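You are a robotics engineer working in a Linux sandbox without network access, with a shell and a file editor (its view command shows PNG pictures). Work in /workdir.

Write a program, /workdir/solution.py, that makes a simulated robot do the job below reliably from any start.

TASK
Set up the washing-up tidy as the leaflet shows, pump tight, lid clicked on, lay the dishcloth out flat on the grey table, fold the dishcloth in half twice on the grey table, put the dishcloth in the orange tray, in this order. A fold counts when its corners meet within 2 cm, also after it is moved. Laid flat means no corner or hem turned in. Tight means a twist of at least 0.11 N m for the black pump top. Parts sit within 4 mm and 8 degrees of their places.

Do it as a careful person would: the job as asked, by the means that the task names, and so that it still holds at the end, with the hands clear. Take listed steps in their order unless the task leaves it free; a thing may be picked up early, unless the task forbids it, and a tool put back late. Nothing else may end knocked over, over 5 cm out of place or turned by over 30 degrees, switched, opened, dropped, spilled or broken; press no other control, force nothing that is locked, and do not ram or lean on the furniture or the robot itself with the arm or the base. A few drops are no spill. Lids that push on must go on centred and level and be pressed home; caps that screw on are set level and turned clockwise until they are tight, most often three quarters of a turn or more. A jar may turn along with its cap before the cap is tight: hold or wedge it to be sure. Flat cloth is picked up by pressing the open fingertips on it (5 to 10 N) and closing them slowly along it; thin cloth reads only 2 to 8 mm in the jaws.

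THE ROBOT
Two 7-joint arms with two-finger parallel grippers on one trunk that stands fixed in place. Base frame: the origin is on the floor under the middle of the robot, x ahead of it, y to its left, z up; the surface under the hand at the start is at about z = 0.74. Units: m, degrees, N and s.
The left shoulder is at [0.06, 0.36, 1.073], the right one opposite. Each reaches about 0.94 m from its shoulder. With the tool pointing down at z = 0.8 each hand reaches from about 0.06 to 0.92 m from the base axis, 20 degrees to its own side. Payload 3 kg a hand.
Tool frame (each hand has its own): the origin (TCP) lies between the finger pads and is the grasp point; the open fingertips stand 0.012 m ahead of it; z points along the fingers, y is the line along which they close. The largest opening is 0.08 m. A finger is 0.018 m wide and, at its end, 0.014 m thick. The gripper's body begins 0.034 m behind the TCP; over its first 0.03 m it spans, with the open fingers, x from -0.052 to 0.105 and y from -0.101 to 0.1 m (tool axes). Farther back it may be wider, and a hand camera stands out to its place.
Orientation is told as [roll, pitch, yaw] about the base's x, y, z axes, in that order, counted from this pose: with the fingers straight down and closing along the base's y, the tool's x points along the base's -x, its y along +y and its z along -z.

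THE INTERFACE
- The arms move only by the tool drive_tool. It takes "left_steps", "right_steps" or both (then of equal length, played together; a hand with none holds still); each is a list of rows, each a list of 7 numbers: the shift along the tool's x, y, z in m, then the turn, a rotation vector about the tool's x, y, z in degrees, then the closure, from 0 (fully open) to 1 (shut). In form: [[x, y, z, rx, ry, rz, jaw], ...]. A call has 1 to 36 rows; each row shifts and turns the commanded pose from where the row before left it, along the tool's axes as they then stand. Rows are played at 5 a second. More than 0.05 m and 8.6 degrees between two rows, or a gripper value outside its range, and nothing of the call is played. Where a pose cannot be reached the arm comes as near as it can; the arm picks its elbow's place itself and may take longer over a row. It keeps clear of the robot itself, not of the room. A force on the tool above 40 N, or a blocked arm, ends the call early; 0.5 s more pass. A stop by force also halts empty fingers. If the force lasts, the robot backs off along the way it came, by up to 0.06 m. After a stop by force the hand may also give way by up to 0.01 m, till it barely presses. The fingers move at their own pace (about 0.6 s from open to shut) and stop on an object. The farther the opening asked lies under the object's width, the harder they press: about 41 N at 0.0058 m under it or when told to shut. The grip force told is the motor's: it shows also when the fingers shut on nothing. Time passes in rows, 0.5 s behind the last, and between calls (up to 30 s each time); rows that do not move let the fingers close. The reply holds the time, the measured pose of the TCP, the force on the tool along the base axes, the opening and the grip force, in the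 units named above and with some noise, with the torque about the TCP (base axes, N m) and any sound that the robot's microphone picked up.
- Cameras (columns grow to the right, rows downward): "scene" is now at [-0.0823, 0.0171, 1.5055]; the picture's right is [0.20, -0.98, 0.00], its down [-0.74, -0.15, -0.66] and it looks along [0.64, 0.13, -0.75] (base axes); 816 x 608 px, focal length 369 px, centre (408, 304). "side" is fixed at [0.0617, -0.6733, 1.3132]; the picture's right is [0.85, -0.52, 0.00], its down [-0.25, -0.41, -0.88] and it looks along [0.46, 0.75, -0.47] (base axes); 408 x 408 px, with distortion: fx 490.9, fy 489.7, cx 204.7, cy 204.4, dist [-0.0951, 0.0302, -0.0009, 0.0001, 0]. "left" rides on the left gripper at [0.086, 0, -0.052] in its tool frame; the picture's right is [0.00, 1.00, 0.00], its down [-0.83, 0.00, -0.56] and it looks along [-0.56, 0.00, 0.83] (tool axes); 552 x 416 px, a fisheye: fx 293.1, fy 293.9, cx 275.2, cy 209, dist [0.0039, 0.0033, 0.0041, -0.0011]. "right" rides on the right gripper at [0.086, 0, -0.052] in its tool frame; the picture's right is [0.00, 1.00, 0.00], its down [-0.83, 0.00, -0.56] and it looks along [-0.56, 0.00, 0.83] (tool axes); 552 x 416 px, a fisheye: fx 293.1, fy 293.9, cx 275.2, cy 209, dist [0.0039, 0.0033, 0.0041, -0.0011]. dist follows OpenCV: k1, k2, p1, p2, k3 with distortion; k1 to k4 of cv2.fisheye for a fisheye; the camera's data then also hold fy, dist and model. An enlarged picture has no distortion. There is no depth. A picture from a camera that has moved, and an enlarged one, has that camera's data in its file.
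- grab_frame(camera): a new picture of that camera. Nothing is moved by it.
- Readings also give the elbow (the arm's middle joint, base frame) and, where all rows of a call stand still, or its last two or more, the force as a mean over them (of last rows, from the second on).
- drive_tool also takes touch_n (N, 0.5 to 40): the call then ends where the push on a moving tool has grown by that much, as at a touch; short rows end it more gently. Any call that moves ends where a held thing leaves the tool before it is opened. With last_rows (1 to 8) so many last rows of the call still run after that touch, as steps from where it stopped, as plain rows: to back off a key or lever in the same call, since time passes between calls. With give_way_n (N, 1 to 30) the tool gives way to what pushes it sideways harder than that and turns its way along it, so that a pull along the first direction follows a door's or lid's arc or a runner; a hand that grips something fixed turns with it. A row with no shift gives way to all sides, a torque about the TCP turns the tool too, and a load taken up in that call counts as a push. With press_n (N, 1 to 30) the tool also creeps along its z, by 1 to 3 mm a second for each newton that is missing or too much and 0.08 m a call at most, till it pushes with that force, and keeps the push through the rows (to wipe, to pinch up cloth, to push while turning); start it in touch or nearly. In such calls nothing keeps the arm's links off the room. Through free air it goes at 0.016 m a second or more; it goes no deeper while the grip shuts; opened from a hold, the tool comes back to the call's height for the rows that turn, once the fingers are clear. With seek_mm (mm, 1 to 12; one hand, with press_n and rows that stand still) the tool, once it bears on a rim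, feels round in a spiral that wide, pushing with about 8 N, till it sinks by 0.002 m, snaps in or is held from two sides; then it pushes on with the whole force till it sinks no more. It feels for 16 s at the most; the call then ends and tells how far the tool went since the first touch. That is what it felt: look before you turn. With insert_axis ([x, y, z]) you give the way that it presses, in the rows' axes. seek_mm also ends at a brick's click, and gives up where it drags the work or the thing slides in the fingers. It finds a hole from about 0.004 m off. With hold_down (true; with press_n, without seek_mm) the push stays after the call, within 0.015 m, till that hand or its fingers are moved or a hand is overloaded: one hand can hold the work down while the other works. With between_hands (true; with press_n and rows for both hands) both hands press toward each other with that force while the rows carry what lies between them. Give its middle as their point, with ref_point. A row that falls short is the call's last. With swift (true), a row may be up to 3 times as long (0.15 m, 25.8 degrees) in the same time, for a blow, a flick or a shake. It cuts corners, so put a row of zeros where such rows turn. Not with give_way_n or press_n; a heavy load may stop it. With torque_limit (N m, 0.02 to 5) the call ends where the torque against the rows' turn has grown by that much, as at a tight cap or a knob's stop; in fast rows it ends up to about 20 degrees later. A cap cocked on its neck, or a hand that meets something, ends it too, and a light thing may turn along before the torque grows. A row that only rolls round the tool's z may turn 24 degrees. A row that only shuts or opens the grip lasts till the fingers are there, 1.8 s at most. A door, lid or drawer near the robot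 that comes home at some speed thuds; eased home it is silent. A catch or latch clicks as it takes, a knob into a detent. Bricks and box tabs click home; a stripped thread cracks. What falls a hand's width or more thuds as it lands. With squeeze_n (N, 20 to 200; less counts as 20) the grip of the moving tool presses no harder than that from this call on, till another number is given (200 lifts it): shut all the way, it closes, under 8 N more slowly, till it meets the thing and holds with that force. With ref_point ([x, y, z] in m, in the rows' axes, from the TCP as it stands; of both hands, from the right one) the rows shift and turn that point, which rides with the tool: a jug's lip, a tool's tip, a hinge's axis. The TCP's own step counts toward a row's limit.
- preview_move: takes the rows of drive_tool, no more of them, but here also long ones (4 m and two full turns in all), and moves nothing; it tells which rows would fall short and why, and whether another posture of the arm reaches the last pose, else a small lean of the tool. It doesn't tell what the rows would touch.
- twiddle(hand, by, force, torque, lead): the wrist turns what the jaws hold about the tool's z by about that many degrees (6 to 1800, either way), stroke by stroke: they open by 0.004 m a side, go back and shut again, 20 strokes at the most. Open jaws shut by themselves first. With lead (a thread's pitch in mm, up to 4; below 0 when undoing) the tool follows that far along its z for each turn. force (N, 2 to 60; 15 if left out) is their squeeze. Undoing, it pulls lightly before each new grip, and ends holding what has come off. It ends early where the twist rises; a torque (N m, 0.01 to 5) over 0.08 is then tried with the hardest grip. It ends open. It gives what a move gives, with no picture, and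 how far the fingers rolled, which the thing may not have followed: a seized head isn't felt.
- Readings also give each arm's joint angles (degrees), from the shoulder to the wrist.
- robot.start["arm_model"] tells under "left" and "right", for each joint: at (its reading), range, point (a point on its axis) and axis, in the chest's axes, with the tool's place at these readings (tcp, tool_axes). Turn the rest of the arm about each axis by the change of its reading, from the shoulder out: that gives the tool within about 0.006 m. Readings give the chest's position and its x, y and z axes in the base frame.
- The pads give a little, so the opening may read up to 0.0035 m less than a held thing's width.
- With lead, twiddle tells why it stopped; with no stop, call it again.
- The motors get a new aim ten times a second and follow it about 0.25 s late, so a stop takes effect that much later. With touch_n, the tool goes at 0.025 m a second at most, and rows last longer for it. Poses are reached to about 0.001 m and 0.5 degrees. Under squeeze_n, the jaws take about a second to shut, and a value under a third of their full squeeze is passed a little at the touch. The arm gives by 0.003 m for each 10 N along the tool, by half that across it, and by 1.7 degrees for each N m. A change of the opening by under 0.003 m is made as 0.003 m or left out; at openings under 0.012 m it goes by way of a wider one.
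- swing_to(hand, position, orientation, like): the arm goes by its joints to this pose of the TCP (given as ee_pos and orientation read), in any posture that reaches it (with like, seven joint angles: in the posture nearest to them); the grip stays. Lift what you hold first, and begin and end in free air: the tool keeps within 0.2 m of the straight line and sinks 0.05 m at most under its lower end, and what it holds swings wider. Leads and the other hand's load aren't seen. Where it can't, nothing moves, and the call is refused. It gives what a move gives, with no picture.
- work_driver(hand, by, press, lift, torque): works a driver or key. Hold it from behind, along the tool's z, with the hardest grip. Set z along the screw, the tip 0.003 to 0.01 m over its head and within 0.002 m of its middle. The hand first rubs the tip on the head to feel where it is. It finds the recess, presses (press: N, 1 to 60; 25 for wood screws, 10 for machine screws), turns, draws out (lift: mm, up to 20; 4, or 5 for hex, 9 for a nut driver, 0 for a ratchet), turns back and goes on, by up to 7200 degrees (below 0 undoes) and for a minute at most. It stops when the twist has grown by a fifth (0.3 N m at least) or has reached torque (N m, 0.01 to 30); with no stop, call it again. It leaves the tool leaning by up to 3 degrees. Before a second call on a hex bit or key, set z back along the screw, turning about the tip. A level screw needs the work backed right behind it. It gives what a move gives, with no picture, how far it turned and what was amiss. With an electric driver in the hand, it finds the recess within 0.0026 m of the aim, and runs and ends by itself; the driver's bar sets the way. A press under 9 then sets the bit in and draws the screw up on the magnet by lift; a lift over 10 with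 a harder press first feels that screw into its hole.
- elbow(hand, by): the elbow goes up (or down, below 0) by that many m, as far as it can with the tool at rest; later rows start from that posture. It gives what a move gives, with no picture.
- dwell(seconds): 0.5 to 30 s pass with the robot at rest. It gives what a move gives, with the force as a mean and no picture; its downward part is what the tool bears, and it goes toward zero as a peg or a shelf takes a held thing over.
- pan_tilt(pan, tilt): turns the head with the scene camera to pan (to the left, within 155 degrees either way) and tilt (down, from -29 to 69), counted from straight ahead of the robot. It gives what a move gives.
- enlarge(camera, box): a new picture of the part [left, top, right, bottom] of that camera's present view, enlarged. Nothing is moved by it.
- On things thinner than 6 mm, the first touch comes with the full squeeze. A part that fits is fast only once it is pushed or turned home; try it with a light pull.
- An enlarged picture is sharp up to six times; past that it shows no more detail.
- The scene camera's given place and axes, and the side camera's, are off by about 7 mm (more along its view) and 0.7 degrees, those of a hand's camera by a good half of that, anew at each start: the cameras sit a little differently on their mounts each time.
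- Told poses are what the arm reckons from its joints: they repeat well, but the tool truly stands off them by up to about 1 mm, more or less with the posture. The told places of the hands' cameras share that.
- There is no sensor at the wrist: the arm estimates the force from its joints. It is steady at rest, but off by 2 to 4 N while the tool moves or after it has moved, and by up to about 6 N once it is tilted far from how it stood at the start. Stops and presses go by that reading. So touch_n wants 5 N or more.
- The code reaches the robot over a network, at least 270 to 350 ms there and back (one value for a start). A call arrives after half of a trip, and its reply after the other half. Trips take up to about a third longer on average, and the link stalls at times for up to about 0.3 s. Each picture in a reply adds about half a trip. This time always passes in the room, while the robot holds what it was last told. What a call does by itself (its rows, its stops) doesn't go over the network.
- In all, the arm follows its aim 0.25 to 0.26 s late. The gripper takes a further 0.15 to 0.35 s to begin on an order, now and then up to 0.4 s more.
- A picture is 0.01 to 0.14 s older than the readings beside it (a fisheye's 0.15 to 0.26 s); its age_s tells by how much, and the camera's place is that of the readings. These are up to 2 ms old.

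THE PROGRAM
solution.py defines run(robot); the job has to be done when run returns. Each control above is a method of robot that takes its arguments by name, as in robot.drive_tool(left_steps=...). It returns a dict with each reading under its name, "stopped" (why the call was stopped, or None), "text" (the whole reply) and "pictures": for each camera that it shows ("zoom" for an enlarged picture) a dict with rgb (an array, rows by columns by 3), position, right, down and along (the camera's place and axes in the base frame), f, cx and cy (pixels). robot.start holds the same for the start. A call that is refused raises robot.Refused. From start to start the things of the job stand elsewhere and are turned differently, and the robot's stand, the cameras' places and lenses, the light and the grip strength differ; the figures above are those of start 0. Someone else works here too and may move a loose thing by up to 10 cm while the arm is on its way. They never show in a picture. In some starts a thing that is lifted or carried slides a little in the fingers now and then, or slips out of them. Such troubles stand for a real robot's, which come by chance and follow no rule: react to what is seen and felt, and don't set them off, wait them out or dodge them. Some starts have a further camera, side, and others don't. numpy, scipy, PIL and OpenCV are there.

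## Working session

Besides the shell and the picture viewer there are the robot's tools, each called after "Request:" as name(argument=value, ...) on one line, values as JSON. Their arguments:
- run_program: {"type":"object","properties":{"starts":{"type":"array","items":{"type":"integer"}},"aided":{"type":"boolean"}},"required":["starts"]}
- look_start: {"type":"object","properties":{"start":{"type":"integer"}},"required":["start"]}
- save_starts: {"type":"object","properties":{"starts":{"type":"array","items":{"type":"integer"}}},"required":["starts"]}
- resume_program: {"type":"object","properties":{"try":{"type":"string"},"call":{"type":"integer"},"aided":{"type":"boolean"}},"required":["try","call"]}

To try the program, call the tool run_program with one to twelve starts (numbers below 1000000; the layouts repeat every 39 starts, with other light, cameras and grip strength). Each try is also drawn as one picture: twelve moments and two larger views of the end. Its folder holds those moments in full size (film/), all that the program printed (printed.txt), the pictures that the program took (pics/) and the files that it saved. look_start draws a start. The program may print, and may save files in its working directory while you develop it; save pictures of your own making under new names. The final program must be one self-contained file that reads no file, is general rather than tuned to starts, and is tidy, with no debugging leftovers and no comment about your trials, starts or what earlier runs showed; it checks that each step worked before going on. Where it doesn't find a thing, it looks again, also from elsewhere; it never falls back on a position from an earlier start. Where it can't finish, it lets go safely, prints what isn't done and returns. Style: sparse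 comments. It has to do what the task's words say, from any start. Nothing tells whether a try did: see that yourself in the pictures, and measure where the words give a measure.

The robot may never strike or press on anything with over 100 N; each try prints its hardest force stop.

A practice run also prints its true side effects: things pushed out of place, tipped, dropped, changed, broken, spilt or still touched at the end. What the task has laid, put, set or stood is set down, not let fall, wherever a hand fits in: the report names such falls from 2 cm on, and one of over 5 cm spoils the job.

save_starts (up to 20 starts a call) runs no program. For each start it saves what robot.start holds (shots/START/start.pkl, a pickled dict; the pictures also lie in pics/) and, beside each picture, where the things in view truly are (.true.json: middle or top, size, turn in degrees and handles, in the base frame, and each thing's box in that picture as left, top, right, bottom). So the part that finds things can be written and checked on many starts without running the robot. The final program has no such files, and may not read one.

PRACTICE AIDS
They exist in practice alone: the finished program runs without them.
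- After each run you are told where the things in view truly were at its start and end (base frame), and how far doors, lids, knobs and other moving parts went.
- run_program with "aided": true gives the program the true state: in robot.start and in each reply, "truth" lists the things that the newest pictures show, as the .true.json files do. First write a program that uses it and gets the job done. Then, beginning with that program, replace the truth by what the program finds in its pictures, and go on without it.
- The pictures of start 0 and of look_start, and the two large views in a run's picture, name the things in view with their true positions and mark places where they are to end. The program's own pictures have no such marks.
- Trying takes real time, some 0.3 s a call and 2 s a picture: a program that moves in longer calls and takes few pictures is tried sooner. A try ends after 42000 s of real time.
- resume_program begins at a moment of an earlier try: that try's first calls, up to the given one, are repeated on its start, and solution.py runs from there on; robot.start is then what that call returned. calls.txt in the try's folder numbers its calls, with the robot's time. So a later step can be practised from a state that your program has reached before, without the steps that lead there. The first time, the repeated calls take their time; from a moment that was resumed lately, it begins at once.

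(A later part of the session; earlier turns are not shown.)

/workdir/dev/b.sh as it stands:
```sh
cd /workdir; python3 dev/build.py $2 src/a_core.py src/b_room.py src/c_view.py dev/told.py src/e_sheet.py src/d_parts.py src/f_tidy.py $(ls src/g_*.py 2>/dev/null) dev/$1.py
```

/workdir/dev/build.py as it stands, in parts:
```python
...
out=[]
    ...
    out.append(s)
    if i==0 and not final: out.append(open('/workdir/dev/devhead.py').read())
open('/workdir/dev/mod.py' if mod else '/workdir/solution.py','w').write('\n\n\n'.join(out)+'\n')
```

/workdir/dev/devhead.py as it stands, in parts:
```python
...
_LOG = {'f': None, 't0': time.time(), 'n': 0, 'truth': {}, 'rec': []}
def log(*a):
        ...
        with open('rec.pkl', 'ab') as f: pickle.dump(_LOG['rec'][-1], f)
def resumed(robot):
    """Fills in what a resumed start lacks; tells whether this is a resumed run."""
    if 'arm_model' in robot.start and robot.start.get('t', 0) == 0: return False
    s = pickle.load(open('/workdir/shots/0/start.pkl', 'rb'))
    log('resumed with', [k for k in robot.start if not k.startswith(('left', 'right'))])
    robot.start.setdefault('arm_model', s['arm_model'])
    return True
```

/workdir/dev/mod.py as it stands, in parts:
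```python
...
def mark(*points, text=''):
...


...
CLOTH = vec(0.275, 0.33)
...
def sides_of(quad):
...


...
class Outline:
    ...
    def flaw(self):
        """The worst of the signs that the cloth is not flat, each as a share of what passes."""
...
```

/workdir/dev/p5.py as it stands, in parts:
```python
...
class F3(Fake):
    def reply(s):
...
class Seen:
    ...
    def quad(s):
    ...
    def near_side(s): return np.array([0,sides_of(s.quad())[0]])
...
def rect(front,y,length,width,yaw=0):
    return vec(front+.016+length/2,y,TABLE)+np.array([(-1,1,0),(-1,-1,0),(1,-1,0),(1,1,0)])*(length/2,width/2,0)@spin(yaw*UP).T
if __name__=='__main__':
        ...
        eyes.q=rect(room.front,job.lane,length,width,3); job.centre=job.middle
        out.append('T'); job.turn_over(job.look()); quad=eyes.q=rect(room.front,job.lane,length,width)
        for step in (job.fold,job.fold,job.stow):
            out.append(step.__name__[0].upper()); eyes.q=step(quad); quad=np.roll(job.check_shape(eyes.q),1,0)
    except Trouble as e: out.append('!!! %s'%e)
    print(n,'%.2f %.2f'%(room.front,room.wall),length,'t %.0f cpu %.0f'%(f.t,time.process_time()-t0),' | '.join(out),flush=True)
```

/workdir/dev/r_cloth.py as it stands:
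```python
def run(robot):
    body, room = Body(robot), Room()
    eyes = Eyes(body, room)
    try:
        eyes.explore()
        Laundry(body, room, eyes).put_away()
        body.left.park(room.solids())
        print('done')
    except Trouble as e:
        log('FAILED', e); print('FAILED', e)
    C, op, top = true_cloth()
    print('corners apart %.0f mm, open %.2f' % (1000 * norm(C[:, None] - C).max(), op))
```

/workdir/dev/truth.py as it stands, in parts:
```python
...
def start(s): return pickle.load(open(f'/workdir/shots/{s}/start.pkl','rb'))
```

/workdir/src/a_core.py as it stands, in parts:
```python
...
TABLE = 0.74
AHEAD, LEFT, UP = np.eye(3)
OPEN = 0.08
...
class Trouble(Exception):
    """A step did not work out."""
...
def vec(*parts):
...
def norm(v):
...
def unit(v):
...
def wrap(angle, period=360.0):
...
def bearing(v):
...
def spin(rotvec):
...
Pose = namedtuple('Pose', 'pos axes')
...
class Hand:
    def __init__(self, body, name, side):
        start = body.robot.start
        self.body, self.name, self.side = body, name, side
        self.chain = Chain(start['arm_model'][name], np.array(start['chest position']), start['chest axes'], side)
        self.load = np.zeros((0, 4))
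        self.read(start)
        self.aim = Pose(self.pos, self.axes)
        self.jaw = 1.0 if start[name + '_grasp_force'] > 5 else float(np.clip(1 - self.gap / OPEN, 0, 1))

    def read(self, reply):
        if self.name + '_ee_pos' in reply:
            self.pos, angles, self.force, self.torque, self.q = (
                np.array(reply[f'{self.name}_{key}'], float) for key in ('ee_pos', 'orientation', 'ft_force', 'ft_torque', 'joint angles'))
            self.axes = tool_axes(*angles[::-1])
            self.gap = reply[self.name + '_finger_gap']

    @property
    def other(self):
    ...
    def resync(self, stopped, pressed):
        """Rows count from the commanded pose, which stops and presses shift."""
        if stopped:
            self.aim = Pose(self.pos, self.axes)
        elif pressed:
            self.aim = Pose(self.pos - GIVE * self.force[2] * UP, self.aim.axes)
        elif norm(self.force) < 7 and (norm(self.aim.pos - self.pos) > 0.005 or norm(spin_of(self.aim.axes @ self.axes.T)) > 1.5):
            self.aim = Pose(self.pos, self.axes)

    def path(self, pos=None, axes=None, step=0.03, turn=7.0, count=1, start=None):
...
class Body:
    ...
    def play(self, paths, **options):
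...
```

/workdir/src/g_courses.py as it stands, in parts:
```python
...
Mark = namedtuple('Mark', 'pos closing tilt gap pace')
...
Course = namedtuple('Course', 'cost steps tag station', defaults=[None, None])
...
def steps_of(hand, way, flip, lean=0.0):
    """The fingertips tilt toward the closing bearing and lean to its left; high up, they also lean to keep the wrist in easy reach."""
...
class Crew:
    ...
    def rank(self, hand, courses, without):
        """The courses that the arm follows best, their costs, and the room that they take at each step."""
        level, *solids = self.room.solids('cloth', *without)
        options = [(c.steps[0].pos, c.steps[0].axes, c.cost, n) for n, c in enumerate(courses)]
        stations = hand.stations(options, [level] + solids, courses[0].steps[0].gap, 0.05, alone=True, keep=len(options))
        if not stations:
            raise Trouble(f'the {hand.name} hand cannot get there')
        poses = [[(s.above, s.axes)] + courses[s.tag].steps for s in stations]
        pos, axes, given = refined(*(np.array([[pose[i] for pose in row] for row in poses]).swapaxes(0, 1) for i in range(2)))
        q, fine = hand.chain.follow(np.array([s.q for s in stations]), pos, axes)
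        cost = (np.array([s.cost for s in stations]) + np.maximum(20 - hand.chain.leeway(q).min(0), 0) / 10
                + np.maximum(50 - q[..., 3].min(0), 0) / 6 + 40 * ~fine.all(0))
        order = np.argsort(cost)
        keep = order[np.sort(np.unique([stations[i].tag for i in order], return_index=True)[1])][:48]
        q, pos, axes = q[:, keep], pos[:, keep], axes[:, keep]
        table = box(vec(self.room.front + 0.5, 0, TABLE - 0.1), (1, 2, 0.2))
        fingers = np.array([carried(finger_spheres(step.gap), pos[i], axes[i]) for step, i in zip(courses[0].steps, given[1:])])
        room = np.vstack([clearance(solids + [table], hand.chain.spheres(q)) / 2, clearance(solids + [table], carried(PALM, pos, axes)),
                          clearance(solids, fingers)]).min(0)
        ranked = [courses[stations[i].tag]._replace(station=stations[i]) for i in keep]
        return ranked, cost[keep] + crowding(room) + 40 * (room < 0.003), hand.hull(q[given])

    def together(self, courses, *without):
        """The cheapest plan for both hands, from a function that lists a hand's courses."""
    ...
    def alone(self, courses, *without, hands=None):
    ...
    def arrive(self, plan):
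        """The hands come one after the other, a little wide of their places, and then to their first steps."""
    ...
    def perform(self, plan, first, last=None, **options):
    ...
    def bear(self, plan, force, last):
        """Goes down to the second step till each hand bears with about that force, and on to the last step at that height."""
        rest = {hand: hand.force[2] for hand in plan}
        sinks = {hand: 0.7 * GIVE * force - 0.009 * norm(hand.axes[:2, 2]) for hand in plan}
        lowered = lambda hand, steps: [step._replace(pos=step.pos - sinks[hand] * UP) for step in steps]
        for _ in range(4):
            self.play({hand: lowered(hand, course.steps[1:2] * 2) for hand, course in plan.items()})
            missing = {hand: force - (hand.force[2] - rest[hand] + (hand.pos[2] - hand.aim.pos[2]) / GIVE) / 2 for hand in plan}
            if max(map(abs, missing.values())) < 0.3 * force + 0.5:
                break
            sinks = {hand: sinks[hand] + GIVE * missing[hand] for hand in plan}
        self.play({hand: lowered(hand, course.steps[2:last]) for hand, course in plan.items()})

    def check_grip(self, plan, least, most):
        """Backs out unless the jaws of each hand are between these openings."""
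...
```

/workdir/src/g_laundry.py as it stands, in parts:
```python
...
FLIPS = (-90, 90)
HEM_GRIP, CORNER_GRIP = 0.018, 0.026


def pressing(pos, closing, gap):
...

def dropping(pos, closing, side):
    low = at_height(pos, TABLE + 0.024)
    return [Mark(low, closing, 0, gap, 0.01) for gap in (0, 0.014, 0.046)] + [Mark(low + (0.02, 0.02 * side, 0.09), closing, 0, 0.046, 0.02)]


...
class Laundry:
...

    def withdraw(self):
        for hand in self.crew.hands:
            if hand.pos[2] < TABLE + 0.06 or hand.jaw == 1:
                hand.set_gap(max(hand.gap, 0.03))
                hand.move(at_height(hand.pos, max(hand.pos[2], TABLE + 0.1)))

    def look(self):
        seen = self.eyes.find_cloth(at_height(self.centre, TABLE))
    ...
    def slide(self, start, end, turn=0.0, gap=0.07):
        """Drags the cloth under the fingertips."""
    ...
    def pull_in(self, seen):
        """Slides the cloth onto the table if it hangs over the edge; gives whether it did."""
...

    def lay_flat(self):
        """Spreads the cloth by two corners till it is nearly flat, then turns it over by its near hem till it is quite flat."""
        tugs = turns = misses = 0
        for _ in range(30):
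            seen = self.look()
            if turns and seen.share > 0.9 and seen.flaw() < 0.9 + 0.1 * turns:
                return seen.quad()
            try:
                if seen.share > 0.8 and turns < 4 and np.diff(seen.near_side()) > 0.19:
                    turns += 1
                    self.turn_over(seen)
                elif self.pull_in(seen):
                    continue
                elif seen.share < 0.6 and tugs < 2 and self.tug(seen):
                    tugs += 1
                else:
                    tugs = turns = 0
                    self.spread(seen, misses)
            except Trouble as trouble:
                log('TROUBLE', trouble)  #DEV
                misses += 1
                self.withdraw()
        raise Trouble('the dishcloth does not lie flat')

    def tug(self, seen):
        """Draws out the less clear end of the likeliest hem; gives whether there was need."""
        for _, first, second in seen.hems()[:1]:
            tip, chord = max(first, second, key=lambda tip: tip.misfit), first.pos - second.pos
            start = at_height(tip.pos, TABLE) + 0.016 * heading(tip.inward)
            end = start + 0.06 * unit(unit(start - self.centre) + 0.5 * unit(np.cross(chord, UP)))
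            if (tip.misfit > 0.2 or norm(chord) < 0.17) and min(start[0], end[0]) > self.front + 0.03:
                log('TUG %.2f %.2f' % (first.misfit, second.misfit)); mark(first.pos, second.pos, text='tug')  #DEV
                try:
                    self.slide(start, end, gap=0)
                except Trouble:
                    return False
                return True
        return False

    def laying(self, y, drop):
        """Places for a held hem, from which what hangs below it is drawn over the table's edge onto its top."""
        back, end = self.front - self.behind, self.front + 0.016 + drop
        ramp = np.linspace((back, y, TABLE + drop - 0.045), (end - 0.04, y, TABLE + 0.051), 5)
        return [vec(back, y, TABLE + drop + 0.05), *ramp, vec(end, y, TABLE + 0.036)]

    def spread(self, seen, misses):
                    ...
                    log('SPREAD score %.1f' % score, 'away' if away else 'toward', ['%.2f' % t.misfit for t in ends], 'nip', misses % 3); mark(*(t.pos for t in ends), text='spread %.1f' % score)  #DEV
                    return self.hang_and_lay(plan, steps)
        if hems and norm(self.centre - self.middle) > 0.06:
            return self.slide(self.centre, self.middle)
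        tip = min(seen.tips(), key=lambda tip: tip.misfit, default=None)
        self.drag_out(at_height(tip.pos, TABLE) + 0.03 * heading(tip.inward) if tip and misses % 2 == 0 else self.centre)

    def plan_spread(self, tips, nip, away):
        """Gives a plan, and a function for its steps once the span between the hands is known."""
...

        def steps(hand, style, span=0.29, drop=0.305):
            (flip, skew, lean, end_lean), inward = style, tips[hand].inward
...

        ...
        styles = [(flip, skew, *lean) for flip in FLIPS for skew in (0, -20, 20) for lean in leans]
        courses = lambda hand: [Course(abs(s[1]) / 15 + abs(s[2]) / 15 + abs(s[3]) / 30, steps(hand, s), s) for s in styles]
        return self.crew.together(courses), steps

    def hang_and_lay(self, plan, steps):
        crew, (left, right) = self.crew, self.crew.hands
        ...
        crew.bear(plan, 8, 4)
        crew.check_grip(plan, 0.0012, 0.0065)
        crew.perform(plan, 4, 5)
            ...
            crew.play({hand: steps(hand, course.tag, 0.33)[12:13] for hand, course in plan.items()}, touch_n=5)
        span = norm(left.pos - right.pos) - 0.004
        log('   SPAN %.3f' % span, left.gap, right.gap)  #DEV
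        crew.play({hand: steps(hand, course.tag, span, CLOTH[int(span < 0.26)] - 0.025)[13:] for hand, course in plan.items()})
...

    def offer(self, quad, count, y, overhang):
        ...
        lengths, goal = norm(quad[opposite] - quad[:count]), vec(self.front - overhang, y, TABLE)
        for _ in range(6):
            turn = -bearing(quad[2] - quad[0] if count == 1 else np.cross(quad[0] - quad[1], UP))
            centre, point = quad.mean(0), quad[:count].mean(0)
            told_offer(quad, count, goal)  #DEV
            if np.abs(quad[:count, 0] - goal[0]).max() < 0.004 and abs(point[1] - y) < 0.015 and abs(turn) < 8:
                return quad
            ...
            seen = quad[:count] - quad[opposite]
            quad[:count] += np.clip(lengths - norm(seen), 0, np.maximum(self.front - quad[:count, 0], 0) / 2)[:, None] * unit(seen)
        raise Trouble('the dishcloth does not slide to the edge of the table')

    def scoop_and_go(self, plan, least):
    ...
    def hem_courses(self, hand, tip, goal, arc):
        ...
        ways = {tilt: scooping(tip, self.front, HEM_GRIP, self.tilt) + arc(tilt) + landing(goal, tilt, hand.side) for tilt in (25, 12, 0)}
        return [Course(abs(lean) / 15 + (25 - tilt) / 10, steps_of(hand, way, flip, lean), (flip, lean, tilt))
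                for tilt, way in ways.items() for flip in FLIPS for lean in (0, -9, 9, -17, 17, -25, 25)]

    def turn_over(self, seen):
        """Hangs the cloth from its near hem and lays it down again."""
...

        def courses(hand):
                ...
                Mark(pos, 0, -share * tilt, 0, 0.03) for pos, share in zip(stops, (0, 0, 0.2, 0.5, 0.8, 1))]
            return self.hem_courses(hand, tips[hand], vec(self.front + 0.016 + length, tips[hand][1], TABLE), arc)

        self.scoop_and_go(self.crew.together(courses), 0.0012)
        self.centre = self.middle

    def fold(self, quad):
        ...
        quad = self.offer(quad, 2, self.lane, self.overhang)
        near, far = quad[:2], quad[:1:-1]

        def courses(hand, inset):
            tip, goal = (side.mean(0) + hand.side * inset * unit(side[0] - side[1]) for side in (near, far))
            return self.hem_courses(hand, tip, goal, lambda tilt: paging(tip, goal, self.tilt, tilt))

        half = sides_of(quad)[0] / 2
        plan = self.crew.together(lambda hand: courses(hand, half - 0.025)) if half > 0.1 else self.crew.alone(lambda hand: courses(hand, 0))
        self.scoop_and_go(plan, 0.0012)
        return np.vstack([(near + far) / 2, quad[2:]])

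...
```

View /tmp/a.jpg

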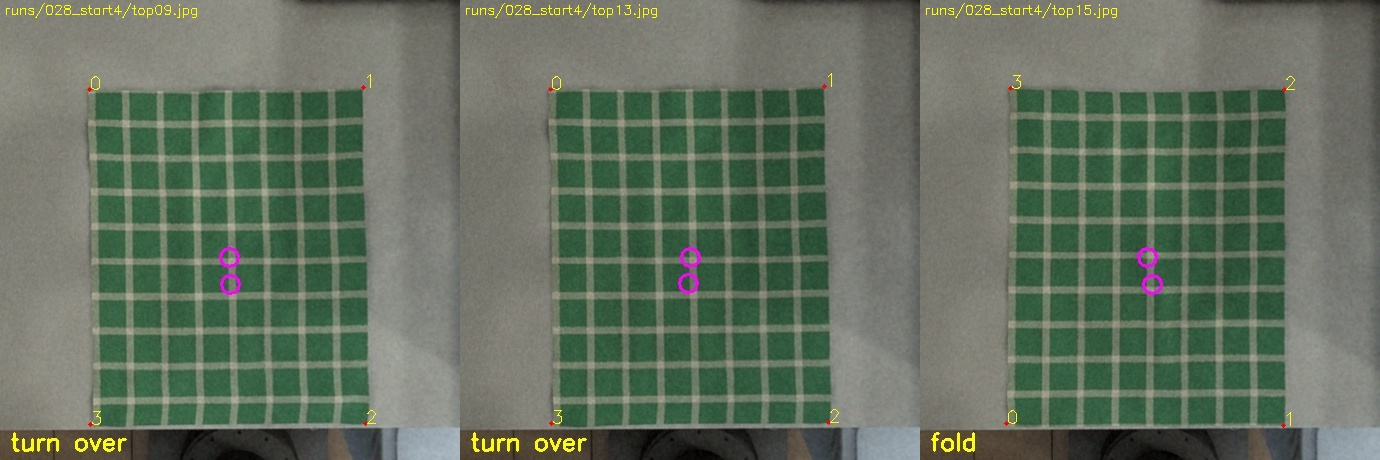

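```bash
cd /workdir; cp -r src /tmp/src_028; python3 - <<'E'
import re
def sub(path,a,b,n=1):
    s=open(path).read(); assert s.count(a)>=1,(path,a); open(path,'w').write(s.replace(a,b,n))
A='src/a_core.py'; G='src/g_laundry.py'; C='src/g_courses.py'
sub(A,"""        self.jaw = 1.0 if start[name + '_grasp_force'] > 5 else float(np.clip(1 - self.gap / OPEN, 0, 1))
""","""        self.jaw = self.closure
""")
sub(A,"""            self.gap = reply[self.name + '_finger_gap']
""","""            self.gap = reply[self.name + '_finger_gap']
            self.closure = 1.0 if reply[self.name + '_grasp_force'] > 5 else float(np.clip(1 - self.gap / OPEN, 0, 1))
""")
sub(A,"""        if stopped:
            self.aim = Pose(self.pos, self.axes)
        elif pressed:""","""        if stopped:
            self.aim = Pose(self.pos, self.axes)
            if abs(self.closure - self.jaw) > 0.05:
                self.jaw = self.closure
        elif pressed:""")
sub(C,"""                + np.maximum(50 - q[..., 3].min(0), 0) / 6 + 40 * ~fine.all(0))""","""                + np.maximum(50 - q[..., 3].min(0), 0) / 6 + np.maximum(10 - np.abs(q[..., 5]).min(0), 0) / 3 + 40 * ~fine.all(0))""")

sub(G,"""HEM_GRIP, CORNER_GRIP = 0.018, 0.026
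""","""HEM_GRIP, CORNER_GRIP = 0.018, 0.026
MARGIN = 0.027  # between a laid cloth and the table's edge
""")
sub(G,"""def dropping(pos""","""def stroking(corner, inward, closing):
    \"\"\"Skims outward over a corner, which turns back what stands up there, and pats it down.\"\"\"
    way = [(0.1, 0.05, 0.04), (0.095, 0.02, 0.015), (0.06, 0.0175, 0.015), (0.012, 0.0175, 0.01), (0.012, 0.013, 0.002), (0.012, 0.05, 0.02)]
    return [Mark(corner + inset * inward + height * UP, closing, 0, 0, pace) for inset, height, pace in way]


def dropping(pos""")
sub(G,"""    def withdraw(self):
        for hand in self.crew.hands:
""","""    def withdraw(self):
        \"\"\"Lowers what is still held over the table, lets go and lifts the hands.\"\"\"
        holding = [hand for hand in self.crew.hands if hand.jaw == 1 and hand.gap > 0.001 and hand.pos[2] > TABLE + 0.06]
        if holding:
            self.body.play({hand: hand.path(vec(self.front + 0.27, hand.pos[1], TABLE + 0.05), step=1, count=20) for hand in holding})
        for hand in self.crew.hands:
""")
sub(G,"""            if hand.pos[2] < TABLE + 0.06 or hand.jaw == 1:
""","""            if hand.pos[2] < TABLE + 0.06 or hand in holding:
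""")
s=open(G).read()
a=s.index("    def lay_flat(self):"); b=s.index("    def tug(self")
s=s[:a]+'''    def lay_flat(self):
        """Spreads the cloth by two corners till it is nearly flat, then turns it over and smooths it till it is quite flat."""
        tugs = turns = misses = 0
        smooth = False
        for _ in range(60):
            seen = self.look()
            try:
                if self.pull_in(seen):
                    continue
                if seen.share > 0.95 and not smooth:
                    smooth = True
                    self.smooth(seen.quad())
                elif turns and seen.share > 0.9 and seen.flaw() < 0.9 + 0.1 * turns:
                    if sides_of(seen.quad())[0] < CLOTH.mean():
                        return seen.quad()
                    self.slide(self.centre, self.middle + 0.03 * AHEAD, 90)
                elif seen.share > 0.8 and turns < 5 and np.diff(seen.near_side()) > 0.19:
                    turns, smooth = turns + 1, False
                    self.turn_over(seen)
                elif seen.share < 0.6 and tugs < 2 and self.tug(seen):
                    tugs += 1
                else:
                    tugs, turns, smooth = 0, 0, False
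                    self.spread(seen, misses)
            except Trouble as trouble:
                log('TROUBLE', trouble)  #DEV
                misses += 1
                self.withdraw()
        raise Trouble('the dishcloth does not lie flat')

    def smooth(self, quad):
        inward = unit(unit(np.roll(quad, 1, 0) - quad) + unit(np.roll(quad, -1, 0) - quad))
        log('SMOOTH'); mark(text='smooth')  #DEV
        for pair in ((2, 1), (3, 0)):
            way = lambda closing: [mark for i in pair for mark in stroking(quad[i], inward[i], closing)]
            plan = self.crew.alone(lambda hand: [Course(0, steps_of(hand, way(closing), 90), closing) for closing in range(-180, 180, 30)])
            self.crew.arrive(plan)
            self.crew.perform(plan, 1)

'''+s[b:]
s=s.replace("way = lambda closing: [mark for i in pair for mark in stroking(quad[i], inward[i], closing)]","way = lambda closing: sum((stroking(quad[i], inward[i], closing) for i in pair), [])")
open(G,'w').write(s)
sub(G,"self.front + 0.016 + drop","self.front + MARGIN + drop")
sub(G,"vec(self.front + 0.016 + length,","vec(self.front + MARGIN + length,")
sub(G,"""                    return self.hang_and_lay(plan, steps)
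        if hems and norm(self.centre - self.middle) > 0.06:
            return self.slide(self.centre, self.middle)
""","""                    return self.hang_and_lay(plan, steps, 0.0065 + 0.0007 * misses)
            if self.present(*tips):
                return
""")
sub(G,"""    def plan_spread(self""","""    def present(self, left, right):
        \"\"\"Slides the cloth so that these tips lie side by side at its back; gives whether there was need.\"\"\"
        turn, end = wrap(90 - bearing(left.pos - right.pos)), self.middle + 0.02 * AHEAD
        end[1] -= (spin(turn * UP) @ ((left.pos + right.pos) / 2 - self.centre))[1]
        needed = abs(turn) > 20 or norm(end - self.centre) > 0.05
        if needed:
            self.slide(self.centre, end, np.clip(turn, -90, 90))
        return needed

    def plan_spread(self""")
sub(G,"def steps(hand, style, span=0.29, drop=0.305):","def steps(hand, style, span, drop=0.305):")
sub(G,"""abs(s[3]) / 30, steps(hand, s), s) for s in styles]""","""abs(s[3]) / 30, steps(hand, s, 0.196) + steps(hand, s, 0.28, 0.25)[12:], s)
                                for s in styles]""")
sub(G,"def hang_and_lay(self, plan, steps):","def hang_and_lay(self, plan, steps, thickest):")
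sub(G,"crew.check_grip(plan, 0.0012, 0.0065)","crew.check_grip(plan, 0.0012, thickest)")
sub(G,"""        span = norm(left.pos - right.pos) - 0.004
""","""        span = max(norm(left.pos - right.pos) - 0.004, 0.196)
""")
sub(G,"""np.abs(quad[:count, 0] - goal[0]).max() < 0.004 and""","""np.abs(quad[:count, 0] - goal[0]).max() < 0.006 and""")
sub(G,"""            quad[:count] += np.clip(lengths - norm(seen), 0, np.maximum(self.front - quad[:count, 0], 0) / 2)[:, None] * unit(seen)""",
"""            quad[:count] += (np.maximum(lengths - norm(seen), 0) * (quad[:count, 0] < self.front + 0.003))[:, None] * unit(seen)""")
sub(G,"        for _ in range(6):\n            turn = -bearing","        for _ in range(4):\n            turn = -bearing")
sub(G,"""        return [Course(abs(lean) / 15 + (25 - tilt) / 10, steps_of(hand, way, flip, lean), (flip, lean, tilt))
                for tilt, way in ways.items() for flip in FLIPS for lean in (0, -9, 9, -17, 17, -25, 25)]""",
"""        leans = [(lean, lean - hand.side * more) for lean in (0, -9, 9, -17, 17, -25, 25) for more in (0, 11)]
        return [Course(np.abs(lean).sum() / 30 + (25 - tilt) / 10, steps_of(hand, way, flip, np.interp(range(len(way)), [9, 11], lean)), (flip, lean, tilt))
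                for tilt, way in ways.items() for flip in FLIPS for lean in leans]""")
sub(G,"""        near, far = quad[:2], quad[:1:-1]

        def courses(hand, inset):
            tip, goal = (side.mean(0) + hand.side * inset * unit""","""        near, far, half = quad[:2], quad[:1:-1], max(sides_of(quad)[0] / 2 - 0.025, 0.065)

        def courses(hand):
            tip, goal = (side.mean(0) + hand.side * half * unit""")
sub(G,"""        half = sides_of(quad)[0] / 2
        plan = self.crew.together(lambda hand: courses(hand, half - 0.025)) if half > 0.1 else self.crew.alone(lambda hand: courses(hand, 0))
        self.scoop_and_go(plan, 0.0012)
""","""        self.scoop_and_go(self.crew.together(courses), 0.0012)
""")
sub('dev/devhead.py',"def resumed(robot):","""    if reply.get('t', 0) > _LOG.get('cap', 1e9): raise TimeoutError('cap')
def resumed(robot):""")
sub('dev/r_cloth.py',"    try:\n","    _LOG['cap'] = 720\n    try:\n")
sub('dev/r_cloth.py',"except Trouble as e","except (Trouble, TimeoutError) as e")
sub('dev/p5.py',"front+.016+length/2","front+.027+length/2")
sub('dev/p5.py',"        out.append('T'); job.turn_over(job.look()); quad=eyes.q=rect(room.front,job.lane,length,width)\n","""        out.append('T'); job.turn_over(job.look()); quad=eyes.q=rect(room.front,job.lane,length,width)
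        out.append('M'); job.smooth(job.look().quad())
        if length<.3:
            job.slide(job.centre,job.middle+.03*AHEAD,90); raise Trouble('end')
""")
E
sh dev/b.sh r_cloth mod; cd dev; (timeout 550 python3 p5.py 8 1 3 5 13 0 4 12 > /tmp/o1 2>&1 &) ; MOVE=1 timeout 550 python3 p5.py 2 6 7 9 10 14 17 19 > /tmp/o2 2>&1; sleep 5; cat /tmp/o1 /tmp/o2 | cut -c1-330
```

```text
8 0.24 0.60 0.33 t 293 cpu 10 T | both 11.8 (-90,(9,-2),0) (90,(-9,2),12) apart 0.033 | M | F | both 8.2 (-90,(0,-11),25) (90,(-9,2),25) apart 0.025 | F | both 8.7 (-90,(0,-11),0) (90,(0,11),25) apart 0.016 | S
8 0.24 0.60 0.275 t 127 cpu 4 T | both 9.5 (-90,(9,-2),25) (90,(-17,-6),25) apart 0.037 | M | !!! end
1 0.29 0.55 0.33 t 271 cpu 10 T | both 11.1 (-90,(9,-2),0) (90,(-9,2),12) apart 0.019 | M | F | both 6.7 (-90,(0,-11),25) (90,(0,0),25) apart 0.030 | F | both 6.6 (-90,(0,-11),12) (90,(0,11),25) apart 0.013 | S
1 0.29 0.55 0.275 t 126 cpu 4 T | both 7.8 (-90,(17,6),25) (90,(-9,2),25) apart 0.026 | M | !!! end
3 0.29 0.55 0.33 t 271 cpu 11 T | both 11.1 (-90,(9,-2),0) (90,(-9,2),12) apart 0.019 | M | F | both 6.7 (-90,(0,-11),25) (90,(0,0),25) apart 0.030 | F | both 6.6 (-90,(0,-11),12) (90,(0,11),25) apart 0.013 | S
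3 0.29 0.55 0.275 t 126 cpu 4 T | both 7.8 (-90,(17,6),25) (90,(-9,2),25) apart 0.026 | M | !!! end
5 0.34 0.60 0.33 t 293 cpu 11 T | both 8.0 (-90,(9,-2),0) (90,(-9,2),12) apart 0.021 | M | F | both 4.3 (-90,(0,0),25) (90,(-9,2),25) apart 0.027 | F | both 3.7 (-90,(0,-11),25) (90,(0,11),25) apart 0.016 | S
5 0.34 0.60 0.275 t 131 cpu 4 T | both 6.1 (-90,(17,6),25) (90,(-9,2),25) apart 0.032 | M | !!! end
13 0.34 0.60 0.33 t 289 cpu 12 T | both 8.0 (-90,(9,-2),0) (90,(-9,2),12) apart 0.021 | M | F | both 4.3 (-90,(0,0),25) (90,(-9,2),25) apart 0.027 | F | both 3.7 (-90,(0,-11),25) (90,(0,11),25) apart 0.016 | S
13 0.34 0.60 0.275 t 128 cpu 4 T | both 5.3 (-90,(9,-2),25) (90,(-9,2),25) apart 0.047 | M | !!! end
0 0.39 0.60 0.33 t 290 cpu 10 T | both 6.9 (-90,(9,-2),0) (90,(-9,2),12) apart 0.025 | M | F | both 2.9 (-90,(0,0),25) (90,(-9,2),25) apart 0.037 | F | both 3.6 (-90,(0,-11),25) (90,(0,11),25) apart 0.016 | S
0 0.39 0.60 0.275 t 140 cpu 4 T | both 4.3 (-90,(9,-2),25) (90,(-9,2),25) apart 0.054 | M | !!! end
4 0.39 0.65 0.33 t 321 cpu 13 T | both 7.2 (-90,(9,-2),0) (90,(-9,2),12) apart 0.022 | M | F | both 3.4 (-90,(9,-2),25) (90,(-9,2),25) apart 0.040 | F | both 3.6 (-90,(0,-11),25) (90,(0,11),25) apart 0.016 | S | right 11.7 (array([ 0.45638328,-0.14      , 0.76      ]),(-1.2722218725854067e-14))
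4 0.39 0.65 0.275 t 137 cpu 5 T | both 5.6 (-90,(9,-2),25) (90,(-17,-17),12) apart 0.036 | M | !!! end
12 0.44 0.55 0.33 t 276 cpu 12 T | both 15.2 (-90,(0,-11),0) (-90,(25,36),0) apart 0.092 | M | F | both 4.9 (-90,(0,-11),12) (90,(-9,2),12) apart 0.076 | F | both 3.4 (-90,(-9,-9),25) (90,(0,11),25) apart 0.026 | S
12 0.44 0.55 0.275 t 131 cpu 5 T | both 5.2 (-90,(9,-2),12) (90,(-9,2),12) apart 0.071 | M | !!! end
2 0.34 0.55 0.33 t 275 cpu 11 T | both 8.6 (-90,(9,-2),0) (90,(-9,2),12) apart 0.024 | M | F | both 4.5 (-90,(0,0),25) (90,(-9,2),25) apart 0.028 | F | both 3.9 (-90,(0,-11),25) (90,(0,11),25) apart 0.016 | S
2 0.34 0.55 0.275 t 133 cpu 4 T | both 5.7 (-90,(17,6),25) (90,(-9,2),25) apart 0.032 | M | !!! end
6 0.34 0.65 0.33 t 301 cpu 12 T | both 8.5 (-90,(9,-2),0) (90,(-9,2),12) apart 0.017 | M | F | both 4.6 (-90,(9,-2),25) (90,(-9,2),25) apart 0.031 | F | both 3.9 (-90,(0,-11),25) (90,(0,11),25) apart 0.016 | S
6 0.34 0.65 0.275 t 134 cpu 4 T | both 6.6 (-90,(9,-2),25) (90,(-25,-14),25) apart 0.015 | M | !!! end
7 0.24 0.60 0.33 t 290 cpu 12 T | both 11.8 (-90,(9,-2),0) (90,(-9,2),12) apart 0.033 | M | F | both 8.3 (-90,(0,-11),25) (90,(-9,2),25) apart 0.025 | F | both 8.7 (-90,(0,-11),0) (90,(0,11),25) apart 0.016 | S
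7 0.24 0.60 0.275 t 126 cpu 4 T | both 9.6 (-90,(9,-2),25) (90,(-17,-6),25) apart 0.036 | M | !!! end
9 0.34 0.60 0.33 t 293 cpu 11 T | both 7.6 (-90,(0,-11),12) (90,(-9,2),12) apart 0.023 | M | F | both 4.3 (-90,(0,0),25) (90,(-9,2),25) apart 0.027 | F | both 3.7 (-90,(0,-11),25) (90,(0,11),25) apart 0.016 | S
9 0.34 0.60 0.275 t 131 cpu 4 T | both 5.3 (-90,(9,-2),25) (90,(-9,2),25) apart 0.047 | M | !!! end
10 0.34 0.65 0.33 t 302 cpu 10 T | both 8.5 (-90,(9,-2),0) (90,(-9,2),12) apart 0.017 | M | F | both 4.6 (-90,(9,-2),25) (90,(-9,2),25) apart 0.031 | F | both 3.9 (-90,(0,-11),25) (90,(0,11),25) apart 0.016 | S
10 0.34 0.65 0.275 t 135 cpu 4 T | both 6.6 (-90,(9,-2),25) (90,(-25,-14),25) apart 0.015 | M | !!! end
14 0.24 0.65 0.33 t 300 cpu 10 T | both 12.0 (-90,(9,-2),0) (90,(-9,2),12) apart 0.027 | M | F | both 8.5 (-90,(0,-11),25) (90,(-9,2),25) apart 0.025 | F | both 8.8 (-90,(0,-11),25) (90,(0,11),0) apart 0.016 | S
14 0.24 0.65 0.275 t 52 cpu 4 T | both 52.1 (-90,(17,6),25) (90,(-17,-17),25) apart 0.020 | !!! the hands cannot do that together
17 0.24 0.65 0.33 t 297 cpu 12 T | both 12.0 (-90,(9,-2),0) (90,(-9,2),12) apart 0.027 | M | F | both 8.5 (-90,(0,-11),25) (90,(-9,2),25) apart 0.025 | F | both 8.9 (-90,(0,-11),25) (90,(0,11),0) apart 0.016 | S
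17 0.24 0.65 0.275 t 52 cpu 4 T | both 52.1 (-90,(17,6),25) (90,(-17,-17),25) apart 0.020 | !!! the hands cannot do that together
19 0.34 0.65 0.33 t 304 cpu 15 T | both 8.5 (-90,(9,-2),0) (90,(-9,2),12) apart 0.018 | M | F | both 4.6 (-90,(9,-2),25) (90,(-9,2),25) apart 0.031 | F | both 3.9 (-90,(0,-11),25) (90,(0,11),25) apart 0.016 | S
19 0.34 0.65 0.275 t 138 cpu 5 T | both 6.6 (-90,(9,-2),25) (90,(-25,-14),25) apart 0.015 | M | !!! end
```

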